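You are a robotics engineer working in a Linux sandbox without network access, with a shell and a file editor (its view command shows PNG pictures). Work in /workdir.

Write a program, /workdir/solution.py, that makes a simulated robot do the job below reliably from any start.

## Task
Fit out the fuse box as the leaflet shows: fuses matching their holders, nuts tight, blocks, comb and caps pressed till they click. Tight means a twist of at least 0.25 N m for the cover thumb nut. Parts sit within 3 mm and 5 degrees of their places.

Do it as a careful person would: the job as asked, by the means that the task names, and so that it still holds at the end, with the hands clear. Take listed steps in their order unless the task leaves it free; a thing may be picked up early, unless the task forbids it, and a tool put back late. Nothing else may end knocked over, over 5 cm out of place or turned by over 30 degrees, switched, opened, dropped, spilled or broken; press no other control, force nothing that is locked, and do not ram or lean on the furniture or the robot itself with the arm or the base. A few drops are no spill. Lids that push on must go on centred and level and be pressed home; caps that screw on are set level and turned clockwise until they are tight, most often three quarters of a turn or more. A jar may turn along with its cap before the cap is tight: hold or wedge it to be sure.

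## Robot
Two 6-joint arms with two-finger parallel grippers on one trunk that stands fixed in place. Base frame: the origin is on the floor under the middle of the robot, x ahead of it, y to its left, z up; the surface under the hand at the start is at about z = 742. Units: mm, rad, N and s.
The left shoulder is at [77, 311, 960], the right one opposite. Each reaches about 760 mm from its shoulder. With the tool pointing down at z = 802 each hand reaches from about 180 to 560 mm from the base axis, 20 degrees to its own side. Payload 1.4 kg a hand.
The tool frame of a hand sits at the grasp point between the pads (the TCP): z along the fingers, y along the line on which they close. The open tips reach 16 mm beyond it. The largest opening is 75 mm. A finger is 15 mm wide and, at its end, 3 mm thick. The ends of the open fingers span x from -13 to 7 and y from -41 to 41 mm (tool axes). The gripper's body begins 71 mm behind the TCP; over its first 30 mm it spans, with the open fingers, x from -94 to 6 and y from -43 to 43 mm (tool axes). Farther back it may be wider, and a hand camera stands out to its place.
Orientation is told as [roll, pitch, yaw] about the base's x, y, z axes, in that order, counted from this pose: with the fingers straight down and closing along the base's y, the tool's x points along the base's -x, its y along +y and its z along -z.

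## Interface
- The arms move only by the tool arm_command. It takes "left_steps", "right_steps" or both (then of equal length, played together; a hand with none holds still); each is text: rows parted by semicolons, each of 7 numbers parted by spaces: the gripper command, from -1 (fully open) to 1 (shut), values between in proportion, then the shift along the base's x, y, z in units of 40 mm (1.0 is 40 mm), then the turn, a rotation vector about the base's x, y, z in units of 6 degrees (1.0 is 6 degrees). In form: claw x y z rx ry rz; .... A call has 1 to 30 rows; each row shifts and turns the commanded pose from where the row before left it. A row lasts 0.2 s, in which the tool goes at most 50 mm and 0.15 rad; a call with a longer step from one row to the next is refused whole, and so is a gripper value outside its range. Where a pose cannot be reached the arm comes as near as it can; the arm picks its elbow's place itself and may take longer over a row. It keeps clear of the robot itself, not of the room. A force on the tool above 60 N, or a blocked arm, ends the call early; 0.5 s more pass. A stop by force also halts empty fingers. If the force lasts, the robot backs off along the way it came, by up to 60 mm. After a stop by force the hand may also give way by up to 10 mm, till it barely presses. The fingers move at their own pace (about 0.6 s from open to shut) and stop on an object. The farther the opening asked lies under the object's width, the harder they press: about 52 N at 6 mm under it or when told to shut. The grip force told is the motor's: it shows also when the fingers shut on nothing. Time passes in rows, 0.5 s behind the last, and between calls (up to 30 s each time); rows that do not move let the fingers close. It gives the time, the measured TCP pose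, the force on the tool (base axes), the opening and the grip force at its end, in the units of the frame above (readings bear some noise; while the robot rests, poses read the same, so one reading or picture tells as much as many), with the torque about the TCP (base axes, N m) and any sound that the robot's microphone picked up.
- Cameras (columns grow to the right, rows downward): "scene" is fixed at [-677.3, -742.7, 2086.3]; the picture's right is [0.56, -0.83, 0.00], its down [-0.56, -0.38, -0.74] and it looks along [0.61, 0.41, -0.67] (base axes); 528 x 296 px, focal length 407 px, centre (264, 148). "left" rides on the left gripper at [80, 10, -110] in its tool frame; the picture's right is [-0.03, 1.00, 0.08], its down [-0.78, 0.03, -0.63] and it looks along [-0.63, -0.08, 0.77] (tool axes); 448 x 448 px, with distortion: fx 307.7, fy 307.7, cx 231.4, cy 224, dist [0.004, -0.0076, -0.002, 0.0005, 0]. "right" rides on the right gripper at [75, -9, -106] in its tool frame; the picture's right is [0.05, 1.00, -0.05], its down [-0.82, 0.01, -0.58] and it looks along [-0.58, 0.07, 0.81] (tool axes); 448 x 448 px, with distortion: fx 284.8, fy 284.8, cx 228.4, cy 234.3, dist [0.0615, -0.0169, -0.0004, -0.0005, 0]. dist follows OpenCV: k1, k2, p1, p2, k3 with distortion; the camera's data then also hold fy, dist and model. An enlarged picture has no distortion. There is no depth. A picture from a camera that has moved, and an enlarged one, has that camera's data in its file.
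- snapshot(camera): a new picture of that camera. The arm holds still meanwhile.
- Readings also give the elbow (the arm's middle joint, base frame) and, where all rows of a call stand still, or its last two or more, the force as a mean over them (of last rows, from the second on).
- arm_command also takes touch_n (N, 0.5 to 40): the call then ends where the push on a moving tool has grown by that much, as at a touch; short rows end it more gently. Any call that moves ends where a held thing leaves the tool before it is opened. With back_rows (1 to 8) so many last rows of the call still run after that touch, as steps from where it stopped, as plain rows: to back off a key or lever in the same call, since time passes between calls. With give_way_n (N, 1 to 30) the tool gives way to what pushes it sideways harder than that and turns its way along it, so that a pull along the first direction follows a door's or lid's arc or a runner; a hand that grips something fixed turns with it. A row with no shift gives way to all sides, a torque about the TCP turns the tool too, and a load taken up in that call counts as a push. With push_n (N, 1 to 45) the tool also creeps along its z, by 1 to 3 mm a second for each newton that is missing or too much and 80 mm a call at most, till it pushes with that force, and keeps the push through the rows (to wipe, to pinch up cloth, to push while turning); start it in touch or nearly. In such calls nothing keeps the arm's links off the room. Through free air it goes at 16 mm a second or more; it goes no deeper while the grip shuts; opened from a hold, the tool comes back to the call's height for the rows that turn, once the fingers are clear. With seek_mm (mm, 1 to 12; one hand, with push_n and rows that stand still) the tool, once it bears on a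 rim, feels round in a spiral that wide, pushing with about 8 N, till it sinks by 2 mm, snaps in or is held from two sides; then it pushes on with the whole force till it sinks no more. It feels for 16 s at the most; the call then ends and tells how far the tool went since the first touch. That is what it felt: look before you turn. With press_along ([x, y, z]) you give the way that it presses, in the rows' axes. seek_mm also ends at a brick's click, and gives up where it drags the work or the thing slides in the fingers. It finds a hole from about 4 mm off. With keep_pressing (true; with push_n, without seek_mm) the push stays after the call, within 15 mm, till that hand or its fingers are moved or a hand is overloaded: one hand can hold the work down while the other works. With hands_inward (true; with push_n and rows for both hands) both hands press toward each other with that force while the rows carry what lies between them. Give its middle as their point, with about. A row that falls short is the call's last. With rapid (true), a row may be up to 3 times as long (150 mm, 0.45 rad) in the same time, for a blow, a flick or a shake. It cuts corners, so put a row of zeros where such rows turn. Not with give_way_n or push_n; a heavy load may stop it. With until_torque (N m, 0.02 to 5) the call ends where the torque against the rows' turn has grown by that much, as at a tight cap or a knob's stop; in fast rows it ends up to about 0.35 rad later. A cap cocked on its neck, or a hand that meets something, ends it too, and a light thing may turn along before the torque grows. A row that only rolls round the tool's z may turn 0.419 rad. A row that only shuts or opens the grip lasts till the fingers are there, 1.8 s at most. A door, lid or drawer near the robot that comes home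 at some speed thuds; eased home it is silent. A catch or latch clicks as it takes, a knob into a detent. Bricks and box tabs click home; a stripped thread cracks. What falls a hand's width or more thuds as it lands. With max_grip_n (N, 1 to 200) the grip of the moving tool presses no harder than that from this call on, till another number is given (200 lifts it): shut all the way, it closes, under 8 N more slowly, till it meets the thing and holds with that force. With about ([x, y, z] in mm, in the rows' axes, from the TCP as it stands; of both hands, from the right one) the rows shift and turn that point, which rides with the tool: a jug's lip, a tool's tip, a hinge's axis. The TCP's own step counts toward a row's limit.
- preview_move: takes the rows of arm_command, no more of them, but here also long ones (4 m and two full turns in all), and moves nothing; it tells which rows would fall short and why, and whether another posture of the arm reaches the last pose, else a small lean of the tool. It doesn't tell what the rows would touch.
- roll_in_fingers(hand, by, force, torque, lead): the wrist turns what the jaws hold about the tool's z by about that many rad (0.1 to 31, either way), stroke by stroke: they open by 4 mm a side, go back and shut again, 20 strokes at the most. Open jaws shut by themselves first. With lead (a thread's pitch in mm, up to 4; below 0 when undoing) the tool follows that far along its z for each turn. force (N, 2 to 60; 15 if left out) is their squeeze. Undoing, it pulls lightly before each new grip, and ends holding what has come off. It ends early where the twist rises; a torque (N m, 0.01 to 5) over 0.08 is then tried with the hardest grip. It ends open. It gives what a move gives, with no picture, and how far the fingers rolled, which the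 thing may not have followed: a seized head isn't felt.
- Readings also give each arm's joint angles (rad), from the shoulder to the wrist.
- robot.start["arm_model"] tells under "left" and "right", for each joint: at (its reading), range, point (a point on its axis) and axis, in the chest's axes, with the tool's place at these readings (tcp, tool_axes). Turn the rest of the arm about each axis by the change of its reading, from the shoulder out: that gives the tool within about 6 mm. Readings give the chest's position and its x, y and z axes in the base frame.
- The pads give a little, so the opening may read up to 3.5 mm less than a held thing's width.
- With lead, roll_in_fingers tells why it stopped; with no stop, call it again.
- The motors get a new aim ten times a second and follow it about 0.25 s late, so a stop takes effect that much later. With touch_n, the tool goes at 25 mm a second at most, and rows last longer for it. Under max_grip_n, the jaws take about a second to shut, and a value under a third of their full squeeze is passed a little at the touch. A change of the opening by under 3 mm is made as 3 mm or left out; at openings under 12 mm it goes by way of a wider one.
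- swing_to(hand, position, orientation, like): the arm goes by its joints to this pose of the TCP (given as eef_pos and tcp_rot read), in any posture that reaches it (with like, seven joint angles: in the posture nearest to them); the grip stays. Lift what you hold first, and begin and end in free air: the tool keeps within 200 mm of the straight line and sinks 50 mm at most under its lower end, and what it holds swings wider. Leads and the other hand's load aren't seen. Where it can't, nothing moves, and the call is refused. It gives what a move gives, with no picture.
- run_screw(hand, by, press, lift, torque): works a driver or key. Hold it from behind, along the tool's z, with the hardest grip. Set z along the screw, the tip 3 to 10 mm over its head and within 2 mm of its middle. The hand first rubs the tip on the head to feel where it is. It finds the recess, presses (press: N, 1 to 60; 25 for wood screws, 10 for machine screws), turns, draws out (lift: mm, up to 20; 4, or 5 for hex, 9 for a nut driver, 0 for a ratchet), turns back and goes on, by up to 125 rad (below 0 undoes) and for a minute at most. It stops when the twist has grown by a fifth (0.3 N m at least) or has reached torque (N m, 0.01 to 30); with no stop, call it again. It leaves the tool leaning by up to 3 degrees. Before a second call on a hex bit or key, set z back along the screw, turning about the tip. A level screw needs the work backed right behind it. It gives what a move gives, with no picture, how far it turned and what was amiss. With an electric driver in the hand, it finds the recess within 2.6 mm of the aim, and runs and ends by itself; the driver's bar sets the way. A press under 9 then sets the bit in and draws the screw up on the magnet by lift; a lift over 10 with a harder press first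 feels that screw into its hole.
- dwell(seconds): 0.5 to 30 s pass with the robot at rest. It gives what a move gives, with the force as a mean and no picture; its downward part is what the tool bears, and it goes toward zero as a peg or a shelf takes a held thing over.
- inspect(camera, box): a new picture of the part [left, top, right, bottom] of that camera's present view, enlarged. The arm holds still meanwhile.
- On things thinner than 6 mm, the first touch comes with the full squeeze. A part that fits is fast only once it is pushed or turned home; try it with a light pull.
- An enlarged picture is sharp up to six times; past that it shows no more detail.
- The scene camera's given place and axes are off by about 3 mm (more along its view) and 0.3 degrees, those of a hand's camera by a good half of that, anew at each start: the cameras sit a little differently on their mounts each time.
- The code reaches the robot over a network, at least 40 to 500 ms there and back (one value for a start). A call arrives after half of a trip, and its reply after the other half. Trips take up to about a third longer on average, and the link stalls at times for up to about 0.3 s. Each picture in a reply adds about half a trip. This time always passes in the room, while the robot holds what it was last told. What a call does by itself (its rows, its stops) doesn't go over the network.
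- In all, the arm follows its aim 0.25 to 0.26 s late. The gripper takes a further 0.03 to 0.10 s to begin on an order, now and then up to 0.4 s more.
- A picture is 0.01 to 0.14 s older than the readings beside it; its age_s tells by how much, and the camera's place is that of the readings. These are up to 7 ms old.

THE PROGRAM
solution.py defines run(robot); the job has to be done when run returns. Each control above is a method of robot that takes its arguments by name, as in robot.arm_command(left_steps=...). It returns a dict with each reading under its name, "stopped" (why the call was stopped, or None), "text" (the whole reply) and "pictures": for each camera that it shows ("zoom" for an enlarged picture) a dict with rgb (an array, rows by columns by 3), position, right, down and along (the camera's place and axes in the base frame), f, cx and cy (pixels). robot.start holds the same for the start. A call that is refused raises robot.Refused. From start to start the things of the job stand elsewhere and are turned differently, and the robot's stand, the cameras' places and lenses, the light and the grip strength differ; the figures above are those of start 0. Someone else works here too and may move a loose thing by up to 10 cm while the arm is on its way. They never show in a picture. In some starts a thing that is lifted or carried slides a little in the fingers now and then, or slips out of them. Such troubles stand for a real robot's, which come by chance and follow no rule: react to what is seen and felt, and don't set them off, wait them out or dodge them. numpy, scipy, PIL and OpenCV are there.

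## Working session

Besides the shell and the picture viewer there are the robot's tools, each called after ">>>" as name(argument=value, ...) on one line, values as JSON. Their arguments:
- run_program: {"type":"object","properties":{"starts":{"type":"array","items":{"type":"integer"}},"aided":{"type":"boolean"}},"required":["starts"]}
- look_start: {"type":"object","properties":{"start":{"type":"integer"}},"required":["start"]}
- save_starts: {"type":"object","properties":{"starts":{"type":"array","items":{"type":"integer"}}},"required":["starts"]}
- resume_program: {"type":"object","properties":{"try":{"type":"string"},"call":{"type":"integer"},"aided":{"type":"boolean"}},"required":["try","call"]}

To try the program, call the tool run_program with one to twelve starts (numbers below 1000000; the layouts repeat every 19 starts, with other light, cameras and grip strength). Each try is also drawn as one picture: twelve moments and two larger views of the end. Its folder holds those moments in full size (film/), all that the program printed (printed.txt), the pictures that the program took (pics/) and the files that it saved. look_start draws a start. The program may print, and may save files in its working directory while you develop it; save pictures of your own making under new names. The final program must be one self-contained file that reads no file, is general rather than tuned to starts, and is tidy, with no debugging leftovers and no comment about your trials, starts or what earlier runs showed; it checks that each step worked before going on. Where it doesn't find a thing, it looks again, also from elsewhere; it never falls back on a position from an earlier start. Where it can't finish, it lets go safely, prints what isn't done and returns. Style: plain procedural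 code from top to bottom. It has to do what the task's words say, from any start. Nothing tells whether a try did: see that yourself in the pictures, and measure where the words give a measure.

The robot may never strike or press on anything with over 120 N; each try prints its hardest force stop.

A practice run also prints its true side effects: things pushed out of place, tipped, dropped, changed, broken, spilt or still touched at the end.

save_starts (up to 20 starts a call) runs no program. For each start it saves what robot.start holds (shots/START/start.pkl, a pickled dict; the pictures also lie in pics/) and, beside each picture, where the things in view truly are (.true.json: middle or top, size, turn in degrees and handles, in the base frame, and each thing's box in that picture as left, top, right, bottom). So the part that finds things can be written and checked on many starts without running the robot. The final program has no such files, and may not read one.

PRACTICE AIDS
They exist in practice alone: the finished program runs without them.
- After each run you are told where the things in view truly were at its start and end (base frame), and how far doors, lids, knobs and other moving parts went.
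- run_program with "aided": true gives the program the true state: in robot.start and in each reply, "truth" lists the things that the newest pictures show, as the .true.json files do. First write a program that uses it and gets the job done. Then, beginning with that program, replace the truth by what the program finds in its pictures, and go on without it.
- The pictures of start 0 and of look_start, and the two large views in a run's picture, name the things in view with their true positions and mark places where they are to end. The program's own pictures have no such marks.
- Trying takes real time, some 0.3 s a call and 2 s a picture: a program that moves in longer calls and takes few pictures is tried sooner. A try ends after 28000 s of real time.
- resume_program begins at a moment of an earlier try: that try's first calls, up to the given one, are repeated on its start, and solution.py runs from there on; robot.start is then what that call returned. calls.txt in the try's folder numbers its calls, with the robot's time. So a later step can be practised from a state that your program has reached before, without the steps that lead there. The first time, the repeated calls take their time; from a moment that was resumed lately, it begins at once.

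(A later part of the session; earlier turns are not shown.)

```bash
cd /workdir && cat src/k_mount.py
```

```text
# ---------------------------------------------------------------------------
# Seating a part, with the other hand's camera watching from the side
# ---------------------------------------------------------------------------
# A part that sinks to within this height of its seat under a light push has found its way in
ENTERED = {"isolator": 6.5, "holder": 6.5, "comb": 7, "cover": 3, "nut": 7.5, "fuse": 17, "cap": 10}
# After each look: how far aside, and towards where (degrees), a part that bears on the rim of its seat is tried next
PECKS = ((1.2, (0, 120, 240)), (1.2, (60, 180, 300)), (2.1, (30, 150, 270)), (2.1, (90, 210, 330)))
STROKE_STEP = 7.5 * DEG


def assembly(world):
    """The box and all that is seated in it, as the solids of one body. The cover has play, so it counts for less."""
    return solids_of(world.box) + [solid(apply(t.seat, s.corners), s.paint, s.trust * (0.3 if t.kind == "cover" else 1))
                                   for t in world.things if t.seat is not None for s in solids_of(t)]


def note_box(world, T):
    world.box.T = laid_flat(world, world.box, T)
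    for thing in world.things:
        if thing.seat is not None:
            thing.T = world.box.T @ thing.seat


def find_box(world):
    """See where the box stands, though it may have been moved by a hand's width."""
    box, arm, solids = world.box, nearest_arm(world, centre_of(world.box)), assembly(world)
    moves = np.array(list(itertools.product(range(-120, 121, 12), range(-120, 121, 12), [0], range(-35, 36, 7))))
    poses, probes = box.T @ pose(rot(EZ, moves[:, 3] * DEG), moves[:, :3]), colour_probes("box", box.colour, box.size, 0)
    for direction in ((-0.6, 0, 1), (-0.6, SIDE[arm.hand], 1), (-1.5, 0, 1)):
        look_from(world, arm, [centre_of(box)], direction, 360, box)
        look = with_tints([picture(world, arm)])
        guesses = [box.T, *poses[np.argsort(-colour_scores(look[0], probes, poses)[0])[:8]]]
        fits = [fit_edges(look, solids, T, bodies_of(world, box), (0.1, 0.1, 5, 15, 15, 0.5), (12, 6, 3, 2)) for T in guesses]
        best = max(fits, key=lambda fit: fit.support)
        log(box, 'found', best.support, difference(box.T, best.T)[2:] / (DEG, 1, 1, 1), draw=(look, solids, best.T))
        if best.support > 0.5:
            return note_box(world, best.T)
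    raise Trouble("not found: box")


def watch(world, arm, thing, seat):
    """Bring the other hand's camera to where it sees the part and its seat from another side than this hand's does."""
    observer = other_arm(world, arm)
    outline = outline_points(thing)
    outline = outline[outline[:, 2] < 15]
    points = np.concatenate([apply(T, outline[::len(outline) // count]) for T, count in ((thing.T, 18), (world.box.T @ seat, 6))])
    own = unit(true_camera(arm, arm.errors, arm.q)[:3, 3] - points.mean(0))

    def dislike(directions):
        return 2 * (directions @ own) ** 2 + 3 * (directions[:, 2] - 0.55) ** 2

    observer.opening = FULL_OPENING
    travel(world, observer, viewpoint(world, observer, points, dislike, 300 if thing.kind == "cover" else 220, thing))


def measure(world, arms, thing, spread):
    """The box's pose and the part's as the first arm has them. Each camera takes its bearings from the box."""
    fixed, solids, points = assembly(world), solids_of(thing), corners_at(thing, thing.T)
    views, boxes = [], []
    for arm in arms:
        wide = close_up(world, arm, corners_at(world.box, world.box.T))
        views.append(close_up(world, arm, [*points, *(points - 15 * EZ)], 20 if thing.kind in ROUND else 15))
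        boxes.append(fit_widely([wide, views[-1]], fixed, world.box.T, [(solids, thing.T)], (0.3, 0.3, 0.8, 3, 3, 1.5), (5, 2.5, 1.2)))
        views[-1].camera = boxes[0].T @ inverse(boxes[-1].T) @ wide.camera
        views[-1].hiding = [(fixed, boxes[0].T)]  # dev
    part = fit_widely(views, solids, thing.T, [(fixed, boxes[0].T)], spread, (5, 2.5, 1.2, 0.8), tool_pose(arms[0]))
    log(thing, 'measure', *[b.support for b in boxes], *[difference(world.box.T, b.T)[2:] / (DEG, 1, 1, 1) for b in boxes], part.support, difference(thing.T, part.T) / (DEG, DEG, DEG, 1, 1, 1), draw=(views, solids, part.T))
    if max(box.support for box in boxes) < 0.35:
        raise Trouble("the box is not where it was")
    note_box(world, max(boxes, key=lambda box: box.support * box.seen).T)
    return boxes[0].T, part


def line_up(world, arms, seat, height):
    """Bring the held part this high over its seat, as seen. Returns the tool's pose with the part on the seat."""
    arm, thing = arms[0], arms[0].held
    corners = corners_of(solids_of(thing))
    foot = corners[corners[:, 2] < 12] * (thing.kind not in ROUND)
    for rounds_left in (2, 1, 0):
        box, part = measure(world, arms, thing, IN_HAND_SPREAD)
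        arm.grasp = inverse(part.T) @ tool_pose(arm)
        T = box @ seat @ arm.grasp
        off = apply(part.T, foot) - apply(box @ seat, foot + height * EZ)
        log(thing, 'off', difference(box @ seat, part.T) / (DEG, DEG, DEG, 1, 1, 1), world.settled[-1], true_off(world, thing, seat))
        if length(off * (1, 1, 0.3)).max() < 1.6 and part.T[:3, 2] @ box[:3, 2] > math.cos(2 * DEG) or not rounds_left:
            return T
        settle(world, arm, shift(height * EZ) @ T, 0.8, 5, inverse(arm.grasp)[:3, 3])


def height_over(arm, T):
    return apply(tool_pose(arm), PAD_Z * EZ)[2] - apply(T, PAD_Z * EZ)[2]


def bear_down(world, arm, T, force):
    steer(world, arm, [T], 0.2, force, still=2)


def lower(world, arm, T):
    """Lower the hand towards T till it bears lightly on something. Returns the height that is left."""
    for height in spaced(height_over(arm, T), 0, 5)[1:]:
        steer(world, arm, [shift(height * EZ) @ T], 0.06)
        log(None, 'step', (apply(tool_pose(arm), PAD_Z * EZ) - apply(T, PAD_Z * EZ)) @ world.box.T[:3, :3], height)
        if height_over(arm, T) < height + 2.5:
            arm.bias = arm.bias + 0.4 * (joints_for(arm, shift(height_over(arm, T) * EZ) @ T)[0] - arm.q)
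        else:
            bear_down(world, arm, shift(height * EZ) @ T, 3)
            if height_over(arm, T) > height + 2.5:
                break
    log(arm.held, 'lowered', (apply(tool_pose(arm), PAD_Z * EZ) - apply(T, PAD_Z * EZ)) @ world.box.T[:3, :3], arm.force)
    return height_over(arm, T)


def feel_in(world, arm, T, height, radius, angles):
    """Lower the held part into its seat; as long as it bears on the rim, lift it and try a little aside."""
    thing = arm.held
    for aside in (0 * EX, *(rot(EZ, np.multiply(angles, DEG)) @ (radius * EX))):
        over = shift(aside + height * EZ) @ T
        settle(world, arm, over, 0.5 if thing.kind in ROUND else 0.8, 6, inverse(arm.grasp)[:3, 3])
        log(thing, 'peck', aside @ world.box.T[:3, :3], world.settled[-1], true_off(world, thing, inverse(world.box.T) @ T @ inverse(arm.grasp)))
        if lower(world, arm, shift(aside) @ T) < ENTERED[thing.kind] * world.size or thing.fast:
            return True
        log(thing, 'MISS', true_off(world, thing, inverse(world.box.T) @ T @ inverse(arm.grasp)))
        steer(world, arm, [over])
    return False


def press(world, arm):
    """Push the held part down harder and harder till it clicks."""
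    T = tool_pose(arm)
    for force in (10, 18, 26, 34, 41, 47, 52):
        if not arm.held.fast:
            bear_down(world, arm, T, force)
            log(None, 'press', force, (tool_pose(arm)[:3, 3] - T[:3, 3]) @ world.box.T[:3, :3], arm.force, arm.gap)
    bear_down(world, arm, T, 2)
    return arm.held.fast


def longest_stroke(world, arm, nut):
    """The longest run of poses, clockwise and in the nut's frame, in which this arm can hold the nut."""
    grips = grips_of("nut", nut.size)
    poses = spin(EZ, -STROKE_STEP * np.arange(100)) @ grips.T[(grips.cost == 0) & (grips.T[:, 2, 2] < -0.7), None]
    q, room = joints_for(arm, nut.T @ poses)
    free = (room > 0.1) & (clearance(arm, q, grips.width[0] + 10, surroundings(world, nut)) > 0)
    runs = ndimage.find_objects(ndimage.label(free, np.outer((0, 1, 0), (1, 1, 1)))[0])
    return max((poses[run][0] for run in runs), key=lambda stroke: -stroke[:, 2, 2].sum(), default=[])


def tighten(world, nut, seat):
    """Run a nut down its stud with a grip that slips once it is down, then pull it tight with the hardest grip.
    The hand bears down on the nut meanwhile, which keeps the box from turning along."""
    nut.T = world.box.T @ seat
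    arm, stroke = max(((arm, longest_stroke(world, arm, nut)) for arm in world.arms), key=lambda option: len(option[1]))
    if len(stroke) < 6:
        raise Trouble("no hand has room to turn the nut")
    log(nut, 'stroke', arm.hand, len(stroke) * STROKE_STEP / DEG, math.acos(min(1, -stroke[0, 2, 2])) / DEG)
    arm.opening, twists = 40, [0] * 10
    come_over(world, arm, nut.T @ stroke[0], 20)
    path = measure(world, [arm], nut, [1] * 6)[0] @ seat @ stroke
    settle(world, arm, shift(20 * EZ) @ path[0], 1.2)
    for turns in np.arange(0, 14, len(stroke) * STROKE_STEP / (2 * math.pi)):
        snug = turns > 9 or max(twists[-6:]) > 0.17
        settle(world, arm, path[0], 1.5, 3)
        set_opening(world, arm, 0, max_grip_n=200 if snug else 25)
        if arm.gap < 20:
            raise Trouble("the nut is not on its stud")
        for steps in np.array_split(range(len(path)), len(path) if snug else 3):
            steer(world, arm, path[steps], 1, 18 if snug else 10, still=2)
            twists.append(arm.torque[2])
            nut.fast = snug and (twists[-1] > 0.46 or np.mean(twists[-10:]) > 0.24)
            if nut.fast or not snug and twists[-1] > 0.17:
                break
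        log(nut, 'twists', turns, 100 * np.array(twists[-(steps[-1] + 1 if snug else 3):]), true_off(world, nut, seat))
        steer(world, arm, path[steps[-1:]])
        let_go(world, arm, 10)
        if nut.fast:
            withdraw(world, arm)
            return arm
        steer(world, arm, path[steps[-1]::-1], 1)
    raise Trouble("the nut does not get tight")


def mount(world, arm, seat):
    thing, observer = arm.held, other_arm(world, arm)
    height = STRAIGHT[thing.kind] * world.size
    beside = shift(4 * (thing.kind == "holder") * EX) @ seat
    come_over(world, arm, world.box.T @ beside @ arm.grasp, height)
    box, part = measure(world, [arm], thing, IN_HAND_SPREAD)
    if part.support > 0.55:
        arm.grasp = inverse(part.T) @ tool_pose(arm)
    steer(world, arm, way_up(world, arm, box @ beside @ arm.grasp, height + 6)[:0:-1])
    world.seating = thing
    for radius, angles in PECKS:
        watch(world, arm, thing, seat)
        T = line_up(world, [arm, observer], seat, height)
        if feel_in(world, arm, T, height, radius, angles):
            park(world, observer)
            if thing.kind not in CLICKING or press(world, arm):
                break
            steer(world, arm, [shift(height * EZ) @ T])
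    else:
        raise Trouble(f"the {name_of(thing)} does not go home")
    let_go(world, arm, 4 if thing.kind == "comb" else 7)
    thing.T = world.box.T @ seat
    withdraw(world, arm)
    world.seating = None
    secure(world, arm, thing, seat)


def check_seat(world, arm, thing, seat, most_height):
    """See that a part stands square on its seat, and no higher over it than this. In doubt, look from elsewhere too."""
    best = Record(T=None, support=0.45)
    for direction in (None, (-1, 0, 0.8), (-0.5, SIDE[arm.hand], 0.8)):
        thing.T = world.box.T @ seat @ shift((most_height - 2.5) / 2 * EZ)
        if direction:
            look_from(world, arm, corners_at(thing, thing.T), direction, 220, thing)
        box, part = measure(world, [arm], thing, [2] * 6)
        off = difference(box @ seat, part.T)
        log(thing, 'SEATED?', part.support, off / (DEG, DEG, DEG, 1, 1, 1))
        if part.support > 0.4 and length(off[3:5]) < 2.7 and off[5] < most_height and length(off[:2]) < 5 * DEG:
            return
        best = max(best, part, key=lambda fit: fit.support)
    thing.T, thing.fast = best.T, False
    raise Trouble(f"the {name_of(thing)} is not on its seat")


def secure(world, arm, thing, seat):
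    """Make sure that a part which was let go on its seat is there and fast."""
    if thing.kind == "nut" and not thing.fast:
        check_seat(world, arm, thing, seat, ENTERED[thing.kind])
        arm = tighten(world, thing, seat)
    if not (thing.kind in CLICKING and thing.fast):
        check_seat(world, arm, thing, seat, 2.5)
        if thing.kind in CLICKING:
            raise Trouble(f"the {name_of(thing)} did not click")
    thing.seat = seat
    log(thing, 'DONE', true_off(world, thing, seat))
    note_box(world, world.box.T)
```

```bash
cd /workdir && cat src/j_hands.py src/i_plan.py
```

```text
# ---------------------------------------------------------------------------
# Picking up, putting down, handing over and dragging
# ---------------------------------------------------------------------------
IN_HAND_SPREAD = (2, 3, 2, 2, 1, 2)


def way_up(world, arm, T, straight):
    """Poses from T up till the hand is clear. Past the straight part it tips outward, which keeps it within reach."""
    heights = np.array([0, straight, *np.arange(straight + 15, 140, 15)])
    tipping = np.cross(unit((T[:3, 3] - arm_base(arm.hand)) * (1, 1, 0)), EZ)
    poses = pose(rot(tipping, np.maximum(heights - straight, 0) / 450) @ T[:3, :3], T[:3, 3] + np.outer(heights, EZ))
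    q, room = joints_for(arm, poses)
    free = clearance(arm, q, max(arm.gap, arm.opening), surroundings(world, arm.held), HAND_BALL, load=load_of(arm)) > 5
    last = np.append(free & (heights > 35), True).argmax()
    return poses[(np.arange(len(poses)) <= last) & ((room > 0.01) | (heights == 0))]


def come_over(world, arm, T, straight=12):
    """Bring the hand over the pose T. Returns the way down, which ends the straight part above it."""
    park(world, other_arm(world, arm))
    way = way_up(world, arm, T, straight)[::-1]
    if len(way) < 2:
        raise Trouble(f"that is out of the {arm.hand} arm's reach")
    travel(world, arm, joints_for(arm, way[0])[0])
    settle(world, arm, way[0], 2)
    return way[:-1]


def withdraw(world, arm, straight=12):
    steer(world, arm, way_up(world, arm, tool_pose(arm), straight), 0.35)


def close_on(world, arm, thing, grip, width):
    set_opening(world, arm, 0, max_grip_n=25 if thing.kind == "fuse" else 200)
    log(thing, 'closed', arm.gap, width, difference(thing.T @ grip, tool_pose(arm)) / (DEG, DEG, DEG, 1, 1, 1))
    thing.grips_tried.append(grip)
    if not min(width - 4.5, 0.7 * width) - 8 * abs(tool_pose(arm)[2, 1]) < arm.gap < width + 2.5:
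        raise Trouble(f"the fingers closed to {arm.gap:.1f} mm, not on the {name_of(thing)}")
    return nudged(grip, difference(thing.T @ grip, tool_pose(arm)) * (0, 1, 0, 1, 0, 1))


def let_go(world, arm, spare):
    arm.held = None
    set_opening(world, arm, arm.gap + 2 + spare)


def check_grip(world, arm):
    """See how the held thing sits in the fingers."""
    thing, solids = arm.held, solids_of(arm.held)
    look = [close_up(world, arm, apply(thing.T, corners_of(solids)))]
    fit = fit_widely(look, solids, thing.T, bodies_of(world, thing), IN_HAND_SPREAD, (6, 3, 1.5, 1), tool_pose(arm))
    log(thing, 'in hand', fit.support, difference(arm.grasp, inverse(fit.T) @ tool_pose(arm)) / (DEG, DEG, DEG, 1, 1, 1), draw=(look, solids, fit.T))
    if fit.support > 0.5:
        arm.grasp, thing.T = inverse(fit.T) @ tool_pose(arm), fit.T


def pick_up(world, thing, leg):
    """Take the thing from where it lies. Returns False if a last look shows that it lies otherwise than planned."""
    arm, maps, (straight, spare) = leg.arm, surroundings(world), way_out(world, thing)
    arm.opening = min(leg.width + 35, FULL_OPENING)
    way = come_over(world, arm, leg.start @ leg.grip, straight)
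    examine(world, arm, thing, leg.start)
    if thing.T is None or length(difference(leg.start, thing.T) * (60, 60, 60, 1, 1, 1)) > 8:
        return False
    T = thing.T @ leg.grip
    spare = max([spare] + [s for s in (12, 20) if clearance(arm, joints_for(arm, T)[0], leg.width + s, maps, EASY) > 0])
    set_opening(world, arm, leg.width + spare)
    way = thing.T @ inverse(leg.start) @ way
    steer(world, arm, way)
    settle(world, arm, way[-1], 1.2)
    settle(world, arm, T, 0.8, 4)
    arm.rest = rests_of(world, thing)[0]
    arm.grasp, arm.held = close_on(world, arm, thing, leg.grip, leg.width), thing
    withdraw(world, arm, straight)
    check_grip(world, arm)
    return True


def put_down(world, arm, place):
    thing = arm.held
    come_over(world, arm, place @ arm.grasp)
    check_grip(world, arm)
    T = place @ arm.grasp
    steer(world, arm, way_up(world, arm, T, 12)[:0:-1])
    settle(world, arm, shift(5 * EZ) @ T, 1.2)
    steer(world, arm, [shift(-2 * EZ) @ T], 0.1)
    let_go(world, arm, 10)
    thing.T = laid_flat(world, thing, thing.T)
    withdraw(world, arm)
    set_opening(world, arm, arm.gap + 25)
    examine(world, arm, thing, thing.T)


def hand_over(world, giver, leg):
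    thing, taker = giver.held, other_arm(world, giver)
    travel(world, giver, joints_for(giver, leg.start @ giver.grasp)[0])
    check_grip(world, giver)
    taker.opening = leg.width + 14
    travel(world, taker, joints_for(taker, thing.T @ leg.grip @ shift(-40 * EZ))[0])
    looks = [close_up(world, arm, apply(thing.T, corners_of(solids_of(thing)))) for arm in (taker, giver)]
    fit = fit_edges(looks, solids_of(thing), thing.T, [], [3] * 6, (6, 3, 2))
    log(thing, 'offered', fit.support, difference(thing.T, fit.T) / (DEG, DEG, DEG, 1, 1, 1), draw=(looks, solids_of(thing), fit.T))
    thing.T = fit_edges(looks[:1], solids_of(thing), fit.T, [], [0.7] * 6, (2, 1)).T
    offset = inverse(tool_pose(giver)) @ thing.T
    giver.grasp = inverse(offset)
    for back, tolerance in ((18, 1.2), (0, 0.7)):
        settle(world, taker, thing.T @ leg.grip @ shift(-back * EZ), tolerance)
    taker.grasp = close_on(world, taker, thing, leg.grip, leg.width)
    taker.held, taker.rest = thing, np.eye(4)
    let_go(world, giver, 8)
    steer(world, giver, tool_pose(giver) @ shift(np.outer((-15, -30, -45), EZ)))
    park(world, giver)
    check_grip(world, taker)


def drag_start(world, thing, move, points, opening):
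    """An arm and its pose to slide the thing from: the fingertips hook behind it, as near to one of the points as they can."""
    step = 180 if opening else 15
    turns = np.array(list(itertools.product(range(0, 360, step), range(0, 71, 5), range(0, 360, step)))) * DEG
    frames = spin(EZ, math.atan2(move[1], move[0])) @ pose(Rotation.from_euler("ZYZ", turns).as_matrix() @ TOOL_DOWN)
    before, after, best = surroundings(world), surroundings(world, thing), (np.inf, None, None)
    for point, arm in itertools.product(points, world.arms):
        T = shift(point) @ frames @ shift(-14 * EZ)
        T = T[arm_joints(arm.hand, T)[1] > -0.05]
        tips = apply(T, gripper_balls(opening)[0])
        rise, *hooks = (np.maximum(0.1 - headroom(before[TIGHT], tips + far * unit(move)), 0) for far in range(0, 17, 4))
        hook = np.max(hooks, 0) - rise
        if (hook > 3).any():
            T = shift(spaced(0 * move, move, 10)[:, None] + np.outer(rise[hook > 3], EZ)) @ T[hook > 3]
            q, room = joints_for(arm, T)
            free = (clearance(arm, q[0], opening, before) > -1) & (clearance(arm, q, opening, after).min(0) > 0)
            costs = np.where(free, strain(room.min(0)) + 3 * T[0, :, 2, 2] + 0.3 * rise[hook > 3], np.inf)
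            if costs.min() < best[0]:
                best = costs.min(), arm, T[0, costs.argmin()]
    return best[1:]


def drag(world, arm, start, move, opening, push):
    """Lead the fingertips along a move in steps; each adds to the command what the hand has fallen behind."""
    arm.opening, way = opening, unit(move)
    steer(world, arm, come_over(world, arm, start))
    settle(world, arm, shift(4 * EZ) @ start, 1.2, 4)
    steer(world, arm, [start], 0.1, push)
    for _ in range(int(length(move) / 12) + 10):
        done = (tool_pose(arm) - start)[:3, 3]
        log(None, 'dragged', done, arm.force)
        if done @ way > length(move) - 3 or abs(arm.force @ way) > 22:
            break
        goal = shift(min(done @ way + 12, length(move)) * way + bool(push) * done[2] * EZ) @ start
        play(world, arm, [arm.command + joints_for(arm, goal)[0] - arm.q], 0.15)
    steer(world, arm, [shift(3 * EZ - 3 * way) @ tool_pose(arm)])
    withdraw(world, arm)


# ---------------------------------------------------------------------------
# Planning: which hand takes a part, by which grip, and where it is put down or handed over on the way
# ---------------------------------------------------------------------------
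BLOCK_Z = 24.5
HANDY_PLACES, REGRIP_PLACES = ((360, 380), (360, -380)), ((330, 0), (380, 300), (380, -300))
# How far a part goes straight down onto its seat, and how far the hand may lean there (degrees)
STRAIGHT = {"isolator": 21, "holder": 21, "comb": 12, "cover": 21, "nut": 18, "fuse": 28, "cap": 18}
MOST_LEAN = {"isolator": 32, "holder": 32, "comb": 42, "cover": 52, "nut": 42, "fuse": 52, "cap": 42}


def seat_of(world, thing, place):
    """The pose in the box's frame of a part in this slot (from the isolator's, which is 0) or on this side."""
    x = SLOT_EDGES[place:place + 2].mean() if thing.kind != "nut" else STUD_X * place
    return shift(world.size * np.array({
        "comb": (4.1, TERMINAL_Y, BLOCK_Z + SHOULDER_Z - 8.6), "cover": (0, 0, RIM_Z), "nut": (x, 0, RIM_Z + COVER_Z),
        "fuse": (x, 0, BLOCK_Z + SHOULDER_Z), "cap": (x, 0, BLOCK_Z + NOSE_Z)}.get(thing.kind, (x, 0, BLOCK_Z))))


def grip_table(rows):
    return Record(T=np.reshape([row[0] for row in rows], (-1, 4, 4)), width=np.array([row[1] for row in rows]),
                  cost=np.array([row[2] for row in rows]))


def pinch_poses(point, axis):
    """The tool's poses all round that close along this axis with the pads on this point."""
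    z = rot(axis, np.arange(0, 360, 5) * DEG) @ np.roll(axis, 1)
    return np.concatenate([pose(np.stack([np.cross(y, z), y + 0 * z, z], -1), point - PAD_Z * z) for y in (axis, -axis)])


def low_poses(point, axis, up):
    """Pinches of a thin thing that touches the table at this point: however they lean, the fingers end just over the table."""
    T = pinch_poses(point, axis)
    T = T[T[:, :3, 2] @ up < -0.7]
    return shift(np.outer(1.8 - ((apply(T, gripper_balls(0)[0]) - point) @ up).min(1), up)) @ T


def bar_grips(size):
    """Grips on the bar of a comb that lies on its side, with one finger midway between two pins."""
    grips = []
    for x, up in itertools.product((np.mean(COMB_PINS[:2]), np.mean(COMB_PINS[3:])), (EY, -EY)):
        for T in low_poses(size * ((x, 0, 11.55) - 5 * up), EZ, up):
            T = shift(spaced(-8 * EX, 8 * EX, 0.5)) @ T
            across, _, along = apply(inverse(T), size * np.outer(COMB_PINS, EX)).T
            room = np.max([along - 16, across - 7, 0.62 * (finger_back(along) - across)], 0).min(0) - 2 * size
            if room.max() > 1.5:
                grips.append((T[room.argmax()], 5.9 * size, 1 + 12 / room.max() ** 2))
    return grips


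@functools.lru_cache(None)
def grips_of(kind, size):
    """The ways to hold a kind of thing: the tool's pose in the thing's frame, the width held, and a cost.
    Only those that cost less than 1 serve for seating it."""
    half = 17.8 if kind == "isolator" else 10.8
    pinches = {
        "cover": [((x, -45.85, 40), EY, 14.9, abs(x) / 50) for x in (0, -25, 25)]
                 + [((x, 0, 27), EX, 39.2, 12) for x in (-82.4, 82.4)] + [((0, 42.45, 27), EY, 39.2, 6)],
        "comb": [((0, y, 21.5), EX, 24, abs(y) / 3) for y in (0, -3.5, 3.5)] + [((0, 0, 22.5), EY, 9.6, 0)],
        "fuse": [((x, 0, 33), EY, 10, abs(x) / 7) for x in (0, -3.5, 3.5)],
        "cap": [((0, 0, 14), EY, 18.8, 0)] + [((x, 0, z), EY, 18.8, 1) for x in (-2, 2) for z in (7, 16)],
        "nut": [((0, 0, z), EY, 24.6, cost) for z, cost in ((11, 0), (13.5, 1), (2.5, 1))],
    }.get(kind, [((x, 0, 44), EY, 44, abs(x) / 20) for x in (0, -4, 4)]
          + [((0, y, z), EX, 2 * half, 1) for y, z in ((0, 40), (-30, 18), (30, 18))]
          + [((0, y, 14.9), EZ, SHOULDER_Z, 1) for y in (-35, 35)])
    grips = [(T, size * width, cost) for point, axis, width, cost in pinches for T in pinch_poses(size * np.array(point), axis)]
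    if kind == "fuse":
        grips += [(T, 10 * size, 1) for T in low_poses(size * np.array([5, 0, 31]), EY, -EX)]
    return grip_table(grips + (bar_grips(size) if kind == "comb" else []))


def alike_poses(thing, T):
    """Groups of poses that a round thing's symmetry makes the same as T; those in a group differ only in heading."""
    if thing.kind not in ROUND:
        return [T[None]]
    end_over_end = shift(2 * middle_of(solids_of(thing)) * EZ) @ spin(EY, math.pi)
    if abs(T[2, 2]) > 0.5:
        return [T @ spin(EZ, np.arange(0, 360, 15) * DEG)]
    return [T[None], (T @ end_over_end)[None]][:1 + (thing.kind == "fuse")]


def slanted_grips(world, thing):
    """Grips with one finger lower than the other. They reach farther, but serve only to bring a thing nearer."""
    grips, found = grips_of(thing.kind, thing.size), []
    height = np.ptp(apply(thing.T, corners_of(solids_of(thing)))[:, 2])
    for T, width in zip(thing.T @ grips.T, grips.width):
        for slant in np.array([-35, -25, -15, 15, 25, 35]) * DEG if T[2, 2] < -0.55 else ():
            slanted = T @ shift(14 * EZ) @ spin(EX, slant) @ shift(-14 * EZ)
            across = round(width + 0.5 * height * abs(slant))
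            tips = apply(slanted, gripper_balls(across + 7)[0][:12])[:, 2]
            if (width + 3) * abs(slanted[2, 1]) < height - 4:
                slanted[2, 3] += world.table_z + max(1.3 - tips.min(), height - 9 - tips.reshape(2, -1).min(1).max())
                found.append((inverse(thing.T) @ slanted, across, 3 + 8 * abs(slant)))
    return grip_table(found)


def grip_costs(world, thing, poses, grips, maps, straight=12, spare=7):
    """What each grip of each arm costs (endless if it can't be had) at poses that differ only in heading and place."""
    costs = np.full((len(poses), 2, len(grips.T)), np.inf)
    alone = height_maps(world.table_z, [(solids_of(thing), poses[0])])
    lean = np.arccos(-(poses[0] @ grips.T)[:, 2, 2].clip(-1, 1))
    for (k, arm), width in itertools.product(enumerate(world.arms), np.unique(grips.width[lean < 70 * DEG])):
        which = np.flatnonzero((lean < 70 * DEG) & (grips.width == width))
        tips, body = (apply(poses[0] @ grips.T[which], balls) for balls in hand_balls(arm, width + 7))
        which = which[(headroom(alone[TIGHT], tips) > 0) & (headroom(alone[HAND_BALL], body) > 0)]
        rows, columns = np.nonzero(arm_joints(arm.hand, poses[:, None] @ grips.T[which])[1] > -0.1)
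        if len(rows):
            q, room = joints_for(arm, poses[rows] @ grips.T[which[columns]])
            room = np.minimum(room, arm_joints(arm.hand, shift(straight * EZ) @ arm_chain(arm.hand, q)[0])[1])
            cost = strain(room)
            cramped = (clearance(arm, q, width + 12, maps, EASY) < 1) & (cost < np.inf)
            if cramped.any():
                cost[cramped] += np.where(clearance(arm, q[cramped], width + spare, maps) < 0, np.inf, 0.5)
            pads = apply(poses[rows] @ grips.T[which[columns]], gripper_balls(round(width - 3))[0])
            costs[rows, k, which[columns]] = np.where(headroom(maps[TIGHT], pads) < -0.5, np.inf, cost)
    return costs + 0.8 * lean ** 2 + 0.3 * grips.cost


def seat_costs(world, thing, seat):
    """The poses on a seat, and the costs of the grips there."""
    poses, grips = alike_poses(thing, world.box.T @ seat)[0], grips_of(thing.kind, thing.size)
    costs = grip_costs(world, thing, poses, grips, surroundings(world, thing), STRAIGHT[thing.kind] + 5, 3)
    lean = np.arccos(-grips.T[:, 2, 2].clip(-1, 1)) / (MOST_LEAN[thing.kind] * DEG)
    return poses, costs + np.where((lean < 1) & (grips.cost < 1), 1.5 * lean ** 2, np.inf)


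def free_spots(world, thing, maps, wishes):
    """For each wished place, a spot on the table near it that has room for the thing and the fingers."""
    room = 10 * ndimage.distance_transform_edt(maps[HAND_BALL][::10, ::10] < 10 * (world.table_z + HAND_BALL + 2))
    room -= length(np.ptp(corners_of(solids_of(thing))[:, :2], axis=0)) / 2
    places = MAP_CORNER + 10 * np.stack(np.indices(room.shape)[::-1], -1)
    scores = [np.where(room > 0, np.minimum(room, 45), -1e4) - 0.2 * length(places - wish) for wish in wishes]
    return [(*places.reshape(-1, 2)[score.argmax()], world.table_z) for score in scores]


def rests_of(world, thing, may_turn=True):
    """How the thing can be put down: as it lies or, with a sure grip, nearer to upright.
    Caps and nuts are too low for a full quarter turn, so they are let go a little tilted."""
    solids, rests = solids_of(thing), [shift(-np.append(centre_of(thing)[:2], world.table_z)) @ laid_flat(world, thing, thing.T)]
    for rest in resting_poses(thing.kind, solids) if may_turn else ():
        if rest[2, 2] > rests[0][2, 2] + 0.5:
            rests += [set_on_level(solids, spin(EY, tilt * DEG) @ rest) for tilt in ((-10, 10) if thing.kind in ("cap", "nut") else (0,))]
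    return rests


def stations(world, thing, rests, grips, maps, wishes):
    """Poses in which the thing can be put down near these places, and the costs of the grips there."""
    places = shift(free_spots(world, thing, maps, wishes))[:, None] @ spin(EZ, np.arange(0, 360, 20) * DEG)
    groups = [places.reshape(-1, 4, 4) @ rest for rest in rests]
    return np.concatenate(groups), np.concatenate([grip_costs(world, thing, g, grips, maps, 25) for g in groups])


def handovers(world, grips, to_go):
    """For each grip of each arm: the cost onward if the other hand takes the thing over, in what pose and by which grip."""
    turns = np.array(list(itertools.product(range(0, 360, 20), (-35, 0, 35), range(-90, 91, 30)))) * DEG
    poses = pose(Rotation.from_euler("ZYX", turns).as_matrix(), (380, 0, world.table_z + 190))
    T = poses[:, None] @ grips.T
    efforts = [np.where((T[..., 2, 2] < -0.25) & (SIDE[hand] * apply(T, WRIST_IN_TOOL)[..., 1] > 70),
                        strain(arm_joints(hand, np.stack([T, T @ shift(-50 * EZ)]))[1].min(0) - 0.15), np.inf) for hand in HANDS]
    costs, meetings = np.full(to_go.shape, np.inf), {}
    for k, (giver, taker) in enumerate((world.arms, world.arms[::-1])):
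        for taken in np.argsort(to_go[1 - k])[:min(12, np.isfinite(to_go[1 - k]).sum())]:
            clouds = [cKDTree(apply(grips.T[taken], balls)) for balls in hand_balls(taker, grips.width[taken] + 14)]
            both = efforts[k] + efforts[1 - k][:, taken, None] + to_go[1 - k, taken] + 2
            for given in np.flatnonzero(both.min(0) < costs[k]):
                room = min(cloud.query(apply(grips.T[given], balls))[0].min() - radius - other_radius
                           for balls, radius in zip(hand_balls(giver, grips.width[given] + 10), (2, HAND_BALL))
                           for cloud, other_radius in zip(clouds, (2, HAND_BALL)))
                if room > 1 and both[:, given].min() + 6 / room < costs[k, given]:
                    costs[k, given] = both[:, given].min() + 6 / room
                    meetings[k, given] = poses[both[:, given].argmin()], taken
    return costs, meetings


def way_out(world, thing):
    """How far a part must come straight up from where it is, and how little wider than it the fingers may open."""
    return (12, 7) if on_table(world, thing, thing.T) else (STRAIGHT[thing.kind] + 5, 4)


def pick_costs(world, thing, grips, also=()):
    """The poses that the thing may be taken to have, and the costs of the grips; those like earlier ones cost more."""
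    maps, groups = surroundings(world, thing, also), alike_poses(thing, thing.T)
    costs = np.concatenate([grip_costs(world, thing, g, grips, maps, *way_out(world, thing)) for g in groups])
    for tried in thing.grips_tried:
        costs += 0.5 * ((grips.T[:, :3, :3] * tried[:3, :3]).sum((1, 2)) > 2.9)
    return np.concatenate(groups), costs


def best_leg(world, grips, starts, picks, to_go):
    """The start of the cheapest way: its pose, arm and grip."""
    start, k, grip = np.unravel_index((picks + to_go).argmin(), picks.shape)
    return Record(start=starts[start], arm=world.arms[k], index=(k, grip), grip=grips.T[grip], width=grips.width[grip],
                  cost=(picks + to_go).min(), end=None, taken=None)


def leg_to_seat(world, thing, seat):
    """The next leg of a part's way: to its seat, to the other hand, or to a place on the table to be gripped anew."""
    grips = grips_of(thing.kind, thing.size)
    (starts, picks), (seats, mounts) = pick_costs(world, thing, grips), seat_costs(world, thing, seat)
    finish = mounts.min(0)
    leg = best_leg(world, grips, starts, picks, finish)
    if leg.cost > 2.5 + picks.min():
        places, puts = stations(world, thing, rests_of(world, thing), grips, surroundings(world, thing), REGRIP_PLACES)
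        handed, meetings = handovers(world, grips, finish) if thing.kind == "comb" else (finish, {})
        to_go = np.minimum(finish, handed)
        for _ in range(4):
            by_table = puts + (puts + to_go).min((1, 2), keepdims=True) + 1.5
            to_go = np.minimum(to_go, by_table.min(0))
        leg = best_leg(world, grips, starts, picks, to_go)
        if to_go[leg.index] < min(finish[leg.index], handed[leg.index]):
            leg.end = places[by_table[(..., *leg.index)].argmin()]
        elif to_go[leg.index] < finish[leg.index]:
            meeting, taken = meetings[leg.index]
            leg.taken = Record(start=meeting, grip=grips.T[taken], width=grips.width[taken])
            leg.index = 1 - leg.index[0], taken
    leg.seat = inverse(world.box.T) @ seats[mounts[(..., *leg.index)].argmin()]
    return leg


def leg_aside(world, thing, grips):
    """A leg to a handy place on the table, where the thing should stand upright if that is easily done."""
    starts, picks = pick_costs(world, thing, grips)
    rests = rests_of(world, thing, grips is grips_of(thing.kind, thing.size))
    places, puts = stations(world, thing, rests, grips, surroundings(world, thing, world.reserved), HANDY_PLACES)
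    puts += 2 * (places[:, 2, 2, None, None] < 0.5)
    leg = best_leg(world, grips, starts, picks, puts.min(0))
    leg.end = places[puts[(..., *leg.index)].argmin()]
    return leg
```

```bash
cd /workdir && cat src/f_move.py src/g_room.py
```

```text
# ---------------------------------------------------------------------------
# Moving and looking
# ---------------------------------------------------------------------------
FULL_OPENING, PAD_Z = 75.0, 10.0


class Trouble(Exception):
    """A step did not work; the text says what was seen or felt."""


def listen(world, reply):
    """A click while a part is being seated tells that it is home, a pop that it has come off again."""
    if world.seating and world.seating.kind in CLICKING:
        clicked = "click" in reply["text"] or "snap" in reply["text"]
        world.seating.fast = (world.seating.fast or clicked) and "pop" not in reply["text"]


def take_in(world, reply):
    for arm in world.arms:
        arm.q = arm_joints(arm.hand, read_pose(reply, arm.hand))[0]
        arm.gap = reply[arm.hand + "_finger_gap"]
        arm.force = np.array(reply.get(arm.hand + "_mean force", reply[arm.hand + "_contact_force"]))
        arm.torque = np.array(reply[arm.hand + "_ft_torque"])
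        if arm.held:
            arm.held.T = tool_pose(arm) @ inverse(arm.grasp)
            arm.held.last_seen = centre_of(arm.held)
    log_reply(reply)
    listen(world, reply)


def other_arm(world, arm):
    return world.arms[arm is world.arms[0]]


def tool_pose(arm):
    return true_tool(arm.hand, arm.errors, arm.q)


def joint_path(hand, start, end, pace=1.0):
    """The joints after each row of an even move; pace 1 is as fast as rows may go."""
    poses = arm_chain(hand, np.linspace(start, end, 21))[0]
    steps = difference(poses[:-1], poses[1:])
    rows = 20 * max(length(steps[:, :3]).max() / 0.145, length(steps[:, 3:]).max() / 45) / pace
    return list(np.linspace(start, end, int(rows) + 2)[1:])


def play(world, arm, stops, pace=1.0, still=0, **options):
    """Command the arm through these joint settings, with the fingers told to go to arm.opening."""
    path = [arm.command]
    for q in stops:
        path += joint_path(arm.hand, path[-1], np.clip(q, JOINT_LOW + 0.005, JOINT_HIGH - 0.005), pace)
    path += path[-1:] * still
    for first in range(0, len(path) - 1, 30):
        part = np.array(path[first:first + 31])
        T = arm_chain(arm.hand, part)[0]
        rows = np.column_stack([np.full(len(T) - 1, 1 - 2 * arm.opening / FULL_OPENING), np.diff(T[:, :3, 3], axis=0) / 40,
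                                rotvec(T[1:, :3, :3] @ T[:-1, :3, :3].swapaxes(1, 2)) / (6 * DEG)])
        text = ";".join(" ".join(f"{value:.5f}" for value in row) for row in rows)
        reply = world.robot.arm_command(**{arm.hand + "_steps": text}, **options)
        take_in(world, reply)
        arm.command = part[-1]
        if reply["stopped"] or "out of reach" in reply["text"]:
            take_in(world, world.robot.dwell(seconds=1))
            arm.command, arm.bias = arm.q, 0.0
            raise Trouble(reply["stopped"] or "the arm did not get there")


def spring_lead(arm, T, push):
    """How far the command must run ahead for the joints' springs to push the tool down with so many newtons.
    The push slants a little where the command would else be turned so far that the arm counts as blocked."""
    _, points, axes = arm_chain(arm.hand, arm_joints(arm.hand, T)[0])
    leads = 1e-3 * np.cross(axes, apply(T, PAD_Z * EZ) - points) / JOINT_STIFFNESS[:, None]
    turns = axes.T @ leads
    excess = max(push - 28 * DEG / length(turns[:, 2]), 0) * turns[:, 2]
    return leads @ np.append(np.linalg.pinv(turns[:, :2]) @ excess, -push)


def steer(world, arm, poses, pace=0.3, push=0.0, **options):
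    """Lead the tool through these poses. The command runs ahead by what the joints' friction holds back."""
    q, room = joints_for(arm, np.array(poses))
    if room.min() < 0:
        raise Trouble(f"that is out of the {arm.hand} arm's reach")
    lag = JOINT_LAG * np.clip(np.diff([arm.q, *q], axis=0) / 0.002, -1, 1)
    play(world, arm, q + arm.bias + ([spring_lead(arm, T, push) for T in poses] if push else lag), pace, **options)


def settle(world, arm, T, tolerance, tries=6, point=PAD_Z * EZ):
    """Bring the tool to T in free air, till this point of it is no more than the tolerance off sideways."""
    goal = joints_for(arm, T)[0]
    for k in range(tries):
        off, command = apply(tool_pose(arm), point) - apply(T, point), arm.command + 0.8 * (goal - arm.q)
        if length(off * (1, 1, 0.4)) < tolerance and length(difference(tool_pose(arm), T)[:3]) < 0.02:
            break
        if k == 0 and np.abs(goal - arm.q).max() > 0.02:
            steer(world, arm, [T])
        elif length(difference(*arm_chain(arm.hand, np.array([arm.q, command]))[0])[3:]) < 20:
            play(world, arm, [command], 0.3)
        else:
            break
        lead = arm.command - arm.q
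        arm.bias = np.clip(arm.bias, lead - 1.4 * JOINT_LAG, lead + 1.4 * JOINT_LAG)
    world.settled.append((k, round(float(length(off * (1, 1, 0.4))), 1)))  # dev


def set_opening(world, arm, opening, **options):
    arm.opening = min(max(opening, 0.0), FULL_OPENING)
    play(world, arm, [], still=2, **options)


def hand_body(arm):
    """What a hand hides from the other hand's camera."""
    x, y, z = arm.mount[:3, 3]
    behind = [rod(-44, 0, 42, (-215, -100), "black", 0), cuboid((0, x + 25), (y - 20, y + 20), (z - 35, z + 15), "black", 0)]
    return gripper_shape(round(arm.gap)) + behind, tool_pose(arm)


def picture(world, arm, box=(0, 0, 448, 448)):
    reply = world.robot.inspect(camera=arm.hand, box=[int(v) for v in box])
    listen(world, reply)
    shot = reply["pictures"]["zoom"]
    camera, (solids, T) = true_camera(arm, arm.errors, arm.q), hand_body(other_arm(world, arm))
    riders = [(gripper_shape(round(arm.gap)), inverse(tool_pose(arm)) @ camera), (solids, inverse(T) @ camera)]
    return Record(image=cv2.GaussianBlur(shot["rgb"], (0, 0), 0.7), f=shot["f"], arm=arm, q=arm.q,
                  centre=np.array([shot["cx"], shot["cy"]]) - 0.5, camera=camera,
                  riders=[(solids, inverse(P)) for solids, P in riders if unit(inverse(P)[:3, 3])[2] > 0.5])


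def close_up(world, arm, points, margin=10):
    """An enlarged picture of these points, with a margin in mm."""
    seen = apply(inverse(true_camera(arm, arm.errors, arm.q)), points)
    at = project(arm.lens, seen).clip(0, 448)
    side = np.clip(np.ptp(at, axis=0).max() + 2 * margin * arm.lens.f / max(seen[:, 2].mean(), 50), 90, 448)
    corner = np.clip((at.min(0) + at.max(0) - side) / 2, 0, 448 - side).astype(int)
    return picture(world, arm, (*corner, *(corner + int(side))))


def new_world(robot):
    world = Record(robot=robot, arms=[], things=[], table_z=740.0, size=1.0, seating=None, unexplored=UNEXPLORED, reserved=[])
    for hand in HANDS:
        shot = robot.start["pictures"][hand]
        u, _, v = np.linalg.svd(np.stack([shot["right"], shot["down"], shot["along"]], 1))
        start = read_pose(robot.start, hand)
        world.arms.append(Record(
            hand=hand, errors=np.zeros(len(ERROR_SPREAD)), mount=inverse(start) @ pose(u @ v, shot["position"]),
            lens=Record(f=shot["f"], centre=np.array([shot["cx"], shot["cy"]])),
            command=arm_joints(hand, start)[0], bias=0.0, opening=FULL_OPENING, held=None))
    kit = ([("box", None), ("leaflet", None), ("cover", None), ("rack", None)] + [("holder", c) for c in COLOURS]
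           + [("isolator", None), ("comb", None)] + [("fuse", c) for c in COLOURS] + [("cap", None)] * 4 + [("nut", None)] * 2)
    world.things = [Record(kind=kind, colour=colour, size=1.0, T=None, ends_known=False, last_seen=np.zeros(3),
                           grips_tried=[], fast=False, seat=None, number=k) for k, (kind, colour) in enumerate(kit)]
    world.box, world.leaflet = world.things[:2]
    world.settled = []  # dev
    take_in(world, robot.start)
    return world


# ---------------------------------------------------------------------------
# Room to move: height maps of all that stands about, against balls that cover a hand and its arm
# ---------------------------------------------------------------------------
MAP_CORNER, MAP_SIZE = np.array([-200, -1000]), np.array([1300, 2000])
TIGHT, EASY, HAND_BALL, ARM_BALL = 1, 4, 11, 45
ROBOT_BODY = [cuboid((-150, 166), 650, (0, 922), "black"), rod(0, 0, 90, (0, 2000), "black"),
              rod(60, 300, 60, (0, 1010), "black"), rod(60, -300, 60, (0, 1010), "black")]
UNEXPLORED = [cuboid((150, 1100), 900, (0, 860), "black"), cuboid((700, 1100), 900, (0, 1050), "black")]
TUCKED, FOLDED = np.array([[0.0, 1.4, 1.3], [-0.7, 2.0, 1.4]])


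def height_maps(floor, bodies):
    """For each size of ball: the least height of its centre, in tenths of a mm, over each square mm."""
    slabs = []
    for solids, T in bodies:
        for s in solids:
            corners = apply(T, s.corners)
            low, high = corners[:, 2].min(), corners[:, 2].max()
            if s.paint == "paper":
                foot, ridge = corners[corners[:, 2] < low + 50], corners[corners[:, 2] > high - 50]
                slabs += [(low + (t + 0.02) * (high - low), (foot[:, None] * (1 - t) + ridge * t).reshape(-1, 3))
                          for t in np.arange(0, 1, 0.02)]
            else:
                slabs.append((high, corners))
    maps = {radius: np.full(MAP_SIZE[::-1], 10 * (floor + (TIGHT if radius == EASY else radius)), np.int16)
            for radius in (TIGHT, EASY, HAND_BALL, ARM_BALL)}
    for top, corners in sorted(slabs, key=lambda slab: slab[0]):
        outline = cv2.convexHull((16 * (corners[:, :2] - MAP_CORNER)).astype(np.int32))
        for radius, heights in maps.items():
            level = int(10 * (top + (TIGHT if radius == EASY else radius)))
            cv2.fillConvexPoly(heights, outline, level, shift=4)
            cv2.polylines(heights, [outline], True, level, max(2 * radius - 2, 1), shift=4)
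    return maps


def surroundings(world, but=None, also=()):
    return height_maps(world.table_z, [*bodies_of(world, but), *also, (ROBOT_BODY + world.unexplored, np.eye(4))])


def headroom(heights, centres):
    at = (centres[..., :2] - MAP_CORNER + 0.5).astype(int).clip(0, MAP_SIZE - 1)
    return (centres[..., 2] - 0.1 * heights[at[..., 1], at[..., 0]]).min(-1)


def spaced(low, high, step):
    return np.linspace(low, high, math.ceil(length(np.atleast_1d(np.subtract(high, low))) / step) + 1)


def finger_back(z):
    """How far a finger reaches along the tool's -x at this level; it tapers to its end."""
    return np.interp(z, (-55, -25, 0, 16), (-92, -50, -25, -5))


@functools.lru_cache(None)
def gripper_balls(opening):
    """Points on the ends of the fingers, and the centres of larger balls for the rest of the gripper."""
    def fingers(levels, inset, step):
        return [(x, side * (opening / 2 + y), z) for z in levels for side in (-1, 1)
                for x in spaced(finger_back(z) + inset, 6.5 - inset, step)
                for y in (inset, np.interp(z, (-45, -15, 16), (23, 8.5, 3)) - inset)]

    body = list(itertools.product(spaced(-88, 0, 18), spaced(-37, 37, 19), (-77, -97)))
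    return np.array(fingers((16, 12, 7, 1, -6, -14), 0, 7)), np.array(fingers((-25, -39, -53, -66), 6, 17) + body)


def hand_balls(arm, opening):
    tips, body = gripper_balls(round(opening))
    camera = apply(arm.mount, list(itertools.product((-8, 8), (-8, 8), (-18, -2))))
    return tips, np.concatenate([body, camera, spaced(camera.mean(0), (0, 0, -125), 15)])


def arm_balls(arm, q):
    T, points, axes = arm_chain(arm.hand, q)
    elbow, hinge, wrist = np.moveaxis(points[..., 2:5, :], -2, 0)
    return np.stack([*np.linspace(elbow, hinge, 7), (hinge + wrist) / 2, wrist, wrist + 72 * axes[..., 4, :],
                     apply(T, (-44, 0, -130))], -2)


def arm_cloud(arm):
    """An arm as a searchable cloud of balls of the hand's size."""
    shell = (ARM_BALL - HAND_BALL) * unit(list(itertools.product((-1, 0, 1), repeat=3)))
    hand = apply(tool_pose(arm), np.concatenate(hand_balls(arm, arm.gap)))
    shoulder, elbow = arm_chain(arm.hand, arm.q)[1][1:3]
    balls = np.concatenate([spaced(shoulder, elbow, 30), arm_balls(arm, arm.q)])
    return cKDTree(np.concatenate([hand, elbow + 2.3 * shell, (balls[:, None] + shell).reshape(-1, 3)]))


def outline_points(thing, step=10):
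    return np.concatenate([spaced(edge[0], edge[1], step) for s in solids_of(thing) for edge in s.edges[:40]])


def load_of(arm):
    return apply(inverse(arm.grasp), outline_points(arm.held)) if arm.held else None


def clearance(arm, q, opening, maps, tip_ball=TIGHT, cloud=None, load=None):
    """How far (mm) the arm keeps clear of everything at each joint setting. A load is points in the tool's frame."""
    T = true_tool(arm.hand, arm.errors, q)
    tips, body = hand_balls(arm, opening)
    tips = tips if load is None else np.concatenate([tips, load])
    room = np.full(q.shape[:-1], 100.0)
    for centres, radius in ((apply(T, tips), tip_ball), (apply(T, body), HAND_BALL), (arm_balls(arm, q), ARM_BALL)):
        room = np.minimum(room, headroom(maps[radius], centres))
        if cloud:
            room = np.minimum(room, cloud.query(centres, distance_upper_bound=radius + 45)[0].min(-1) - radius - HAND_BALL)
    return room


def way_to(arm, goal, maps, cloud, detours=0):
    """The stops of a short and clear way to a joint setting, with the arm drawn up and in as far as needed; or None."""
    load, chance = load_of(arm), np.random.default_rng(0)

    def drawn_in(q, share, stray):
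        q = np.concatenate([q[:1], FOLDED if share > 1 else q[1:4] + share * (TUCKED - q[1:4]), q[4:]])
        return np.clip(q + chance.normal(0, stray, 6), JOINT_LOW + 0.02, JOINT_HIGH - 0.02)

    def narrowest(stops):
        path = np.concatenate([spaced(a, b, 0.03) for a, b in zip([arm.q] + stops, stops)])
        room = clearance(arm, path, max(arm.gap, arm.opening), maps, HAND_BALL, cloud, load)
        return (room - np.linspace(min(room[0] - 3, 20), min(room[-1] - 3, 20), len(room))).min()

    best = (-12, None)
    for stray, shares in itertools.product([0] + [0.3] * detours, sorted(itertools.product((0, 0.2, 0.5, 1, 2), repeat=2), key=sum)):
        if best[0] < (-4 if stray else 0):
            stops = [drawn_in(q, share, stray) for q, share in zip((arm.q, goal), shares) if share or stray] + [goal]
            best = max(best, (narrowest(stops), stops), key=lambda way: way[0])
    return best[1]


def travel(world, arm, goal):
    stops = way_to(arm, goal, surroundings(world, arm.held), arm_cloud(other_arm(world, arm)), 10)
    if stops is None:
        raise Trouble(f"the {arm.hand} arm has no clear way")
    arm.bias = 0.0
    play(world, arm, stops, 0.7 if arm.held else 1.0, 2)


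def park(world, arm):
    goal = np.array([1.2 * SIDE[arm.hand], *TUCKED, 0, 0])
    if length(arm.q - goal) > 0.1:
        travel(world, arm, goal)


def strain(room):
    """A cost that grows as the joints come near their limits."""
    return np.where(room > 0.02, 0.03 / np.maximum(room, 0.02), np.inf)


def in_sight(eye, points, bodies):
    """Which of these points the bodies leave in sight of an eye."""
    depth = cast(points - eye, [(solids, shift(-eye) @ T) for solids, T in bodies])[0]
    return depth > 1 - 2 / length(points - eye)


def viewpoint(world, arm, points, dislike, distance, but=None, roll=None, elbow=None):
    """Joints at which the hand's camera sees these points beyond its fingers, from about this distance.

    Dislike gives a cost for each direction from the points to the camera."""
    other, centre = other_arm(world, arm), points.mean(0)
    grid = np.array([(around, down, twist, distance * factor) for down in np.arange(0, 81, 10) * DEG
                     for around in np.linspace(0, 2 * math.pi, int(1 + 24 * math.sin(down)), endpoint=False)
                     for twist in np.arange(0, 360, 24) * DEG for factor in (1, 1.25, 1.6)])
    cameras = shift(centre) @ spin(EZ, grid[:, 0]) @ spin(EY, math.pi + grid[:, 1]) @ spin(EZ, grid[:, 2])
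    cameras = cameras @ shift(-grid[:, 3:] * EZ) @ spin(EX, -0.32)
    q, room = joints_for(arm, cameras @ inverse(arm.mount))
    eyes = cameras[:, :3, 3]
    cost = dislike(unit(eyes - centre)) + grid[:, 3] / distance + strain(room - 0.05)
    cost += 0.05 * length(q - arm.q) if roll is None else 0.6 * np.abs(q[:, 5] - roll)
    cost += 0 if elbow is None else 8 * np.abs(q[:, 2] - elbow)
    maps, cloud, bodies = surroundings(world), arm_cloud(other), bodies_of(world, but) + [hand_body(other)]
    least, best = np.inf, None
    for batch in np.array_split(np.argsort(cost), 40):
        if cost[batch[0]] < least:
            for k in batch[clearance(arm, q[batch], FULL_OPENING, maps, HAND_BALL, cloud) > 25]:
                total = cost[k] + (cost[k] < least and 3 * (1 - in_sight(eyes[k], points, bodies).mean()))
                if total < least and way_to(arm, q[k], maps, cloud):
                    least, best = total, q[k]
    if best is None:
        raise Trouble(f"the {arm.hand} camera has no place to look from")
    return best


def look_from(world, arm, points, direction, distance, but=None, **posture):
    """With the other arm out of the way, bring the camera to look at these points from about this direction."""
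    park(world, other_arm(world, arm))
    arm.opening = FULL_OPENING
    travel(world, arm, viewpoint(world, arm, np.array(points), lambda d: 2 * length(d - unit(direction)), distance, but, **posture))
```

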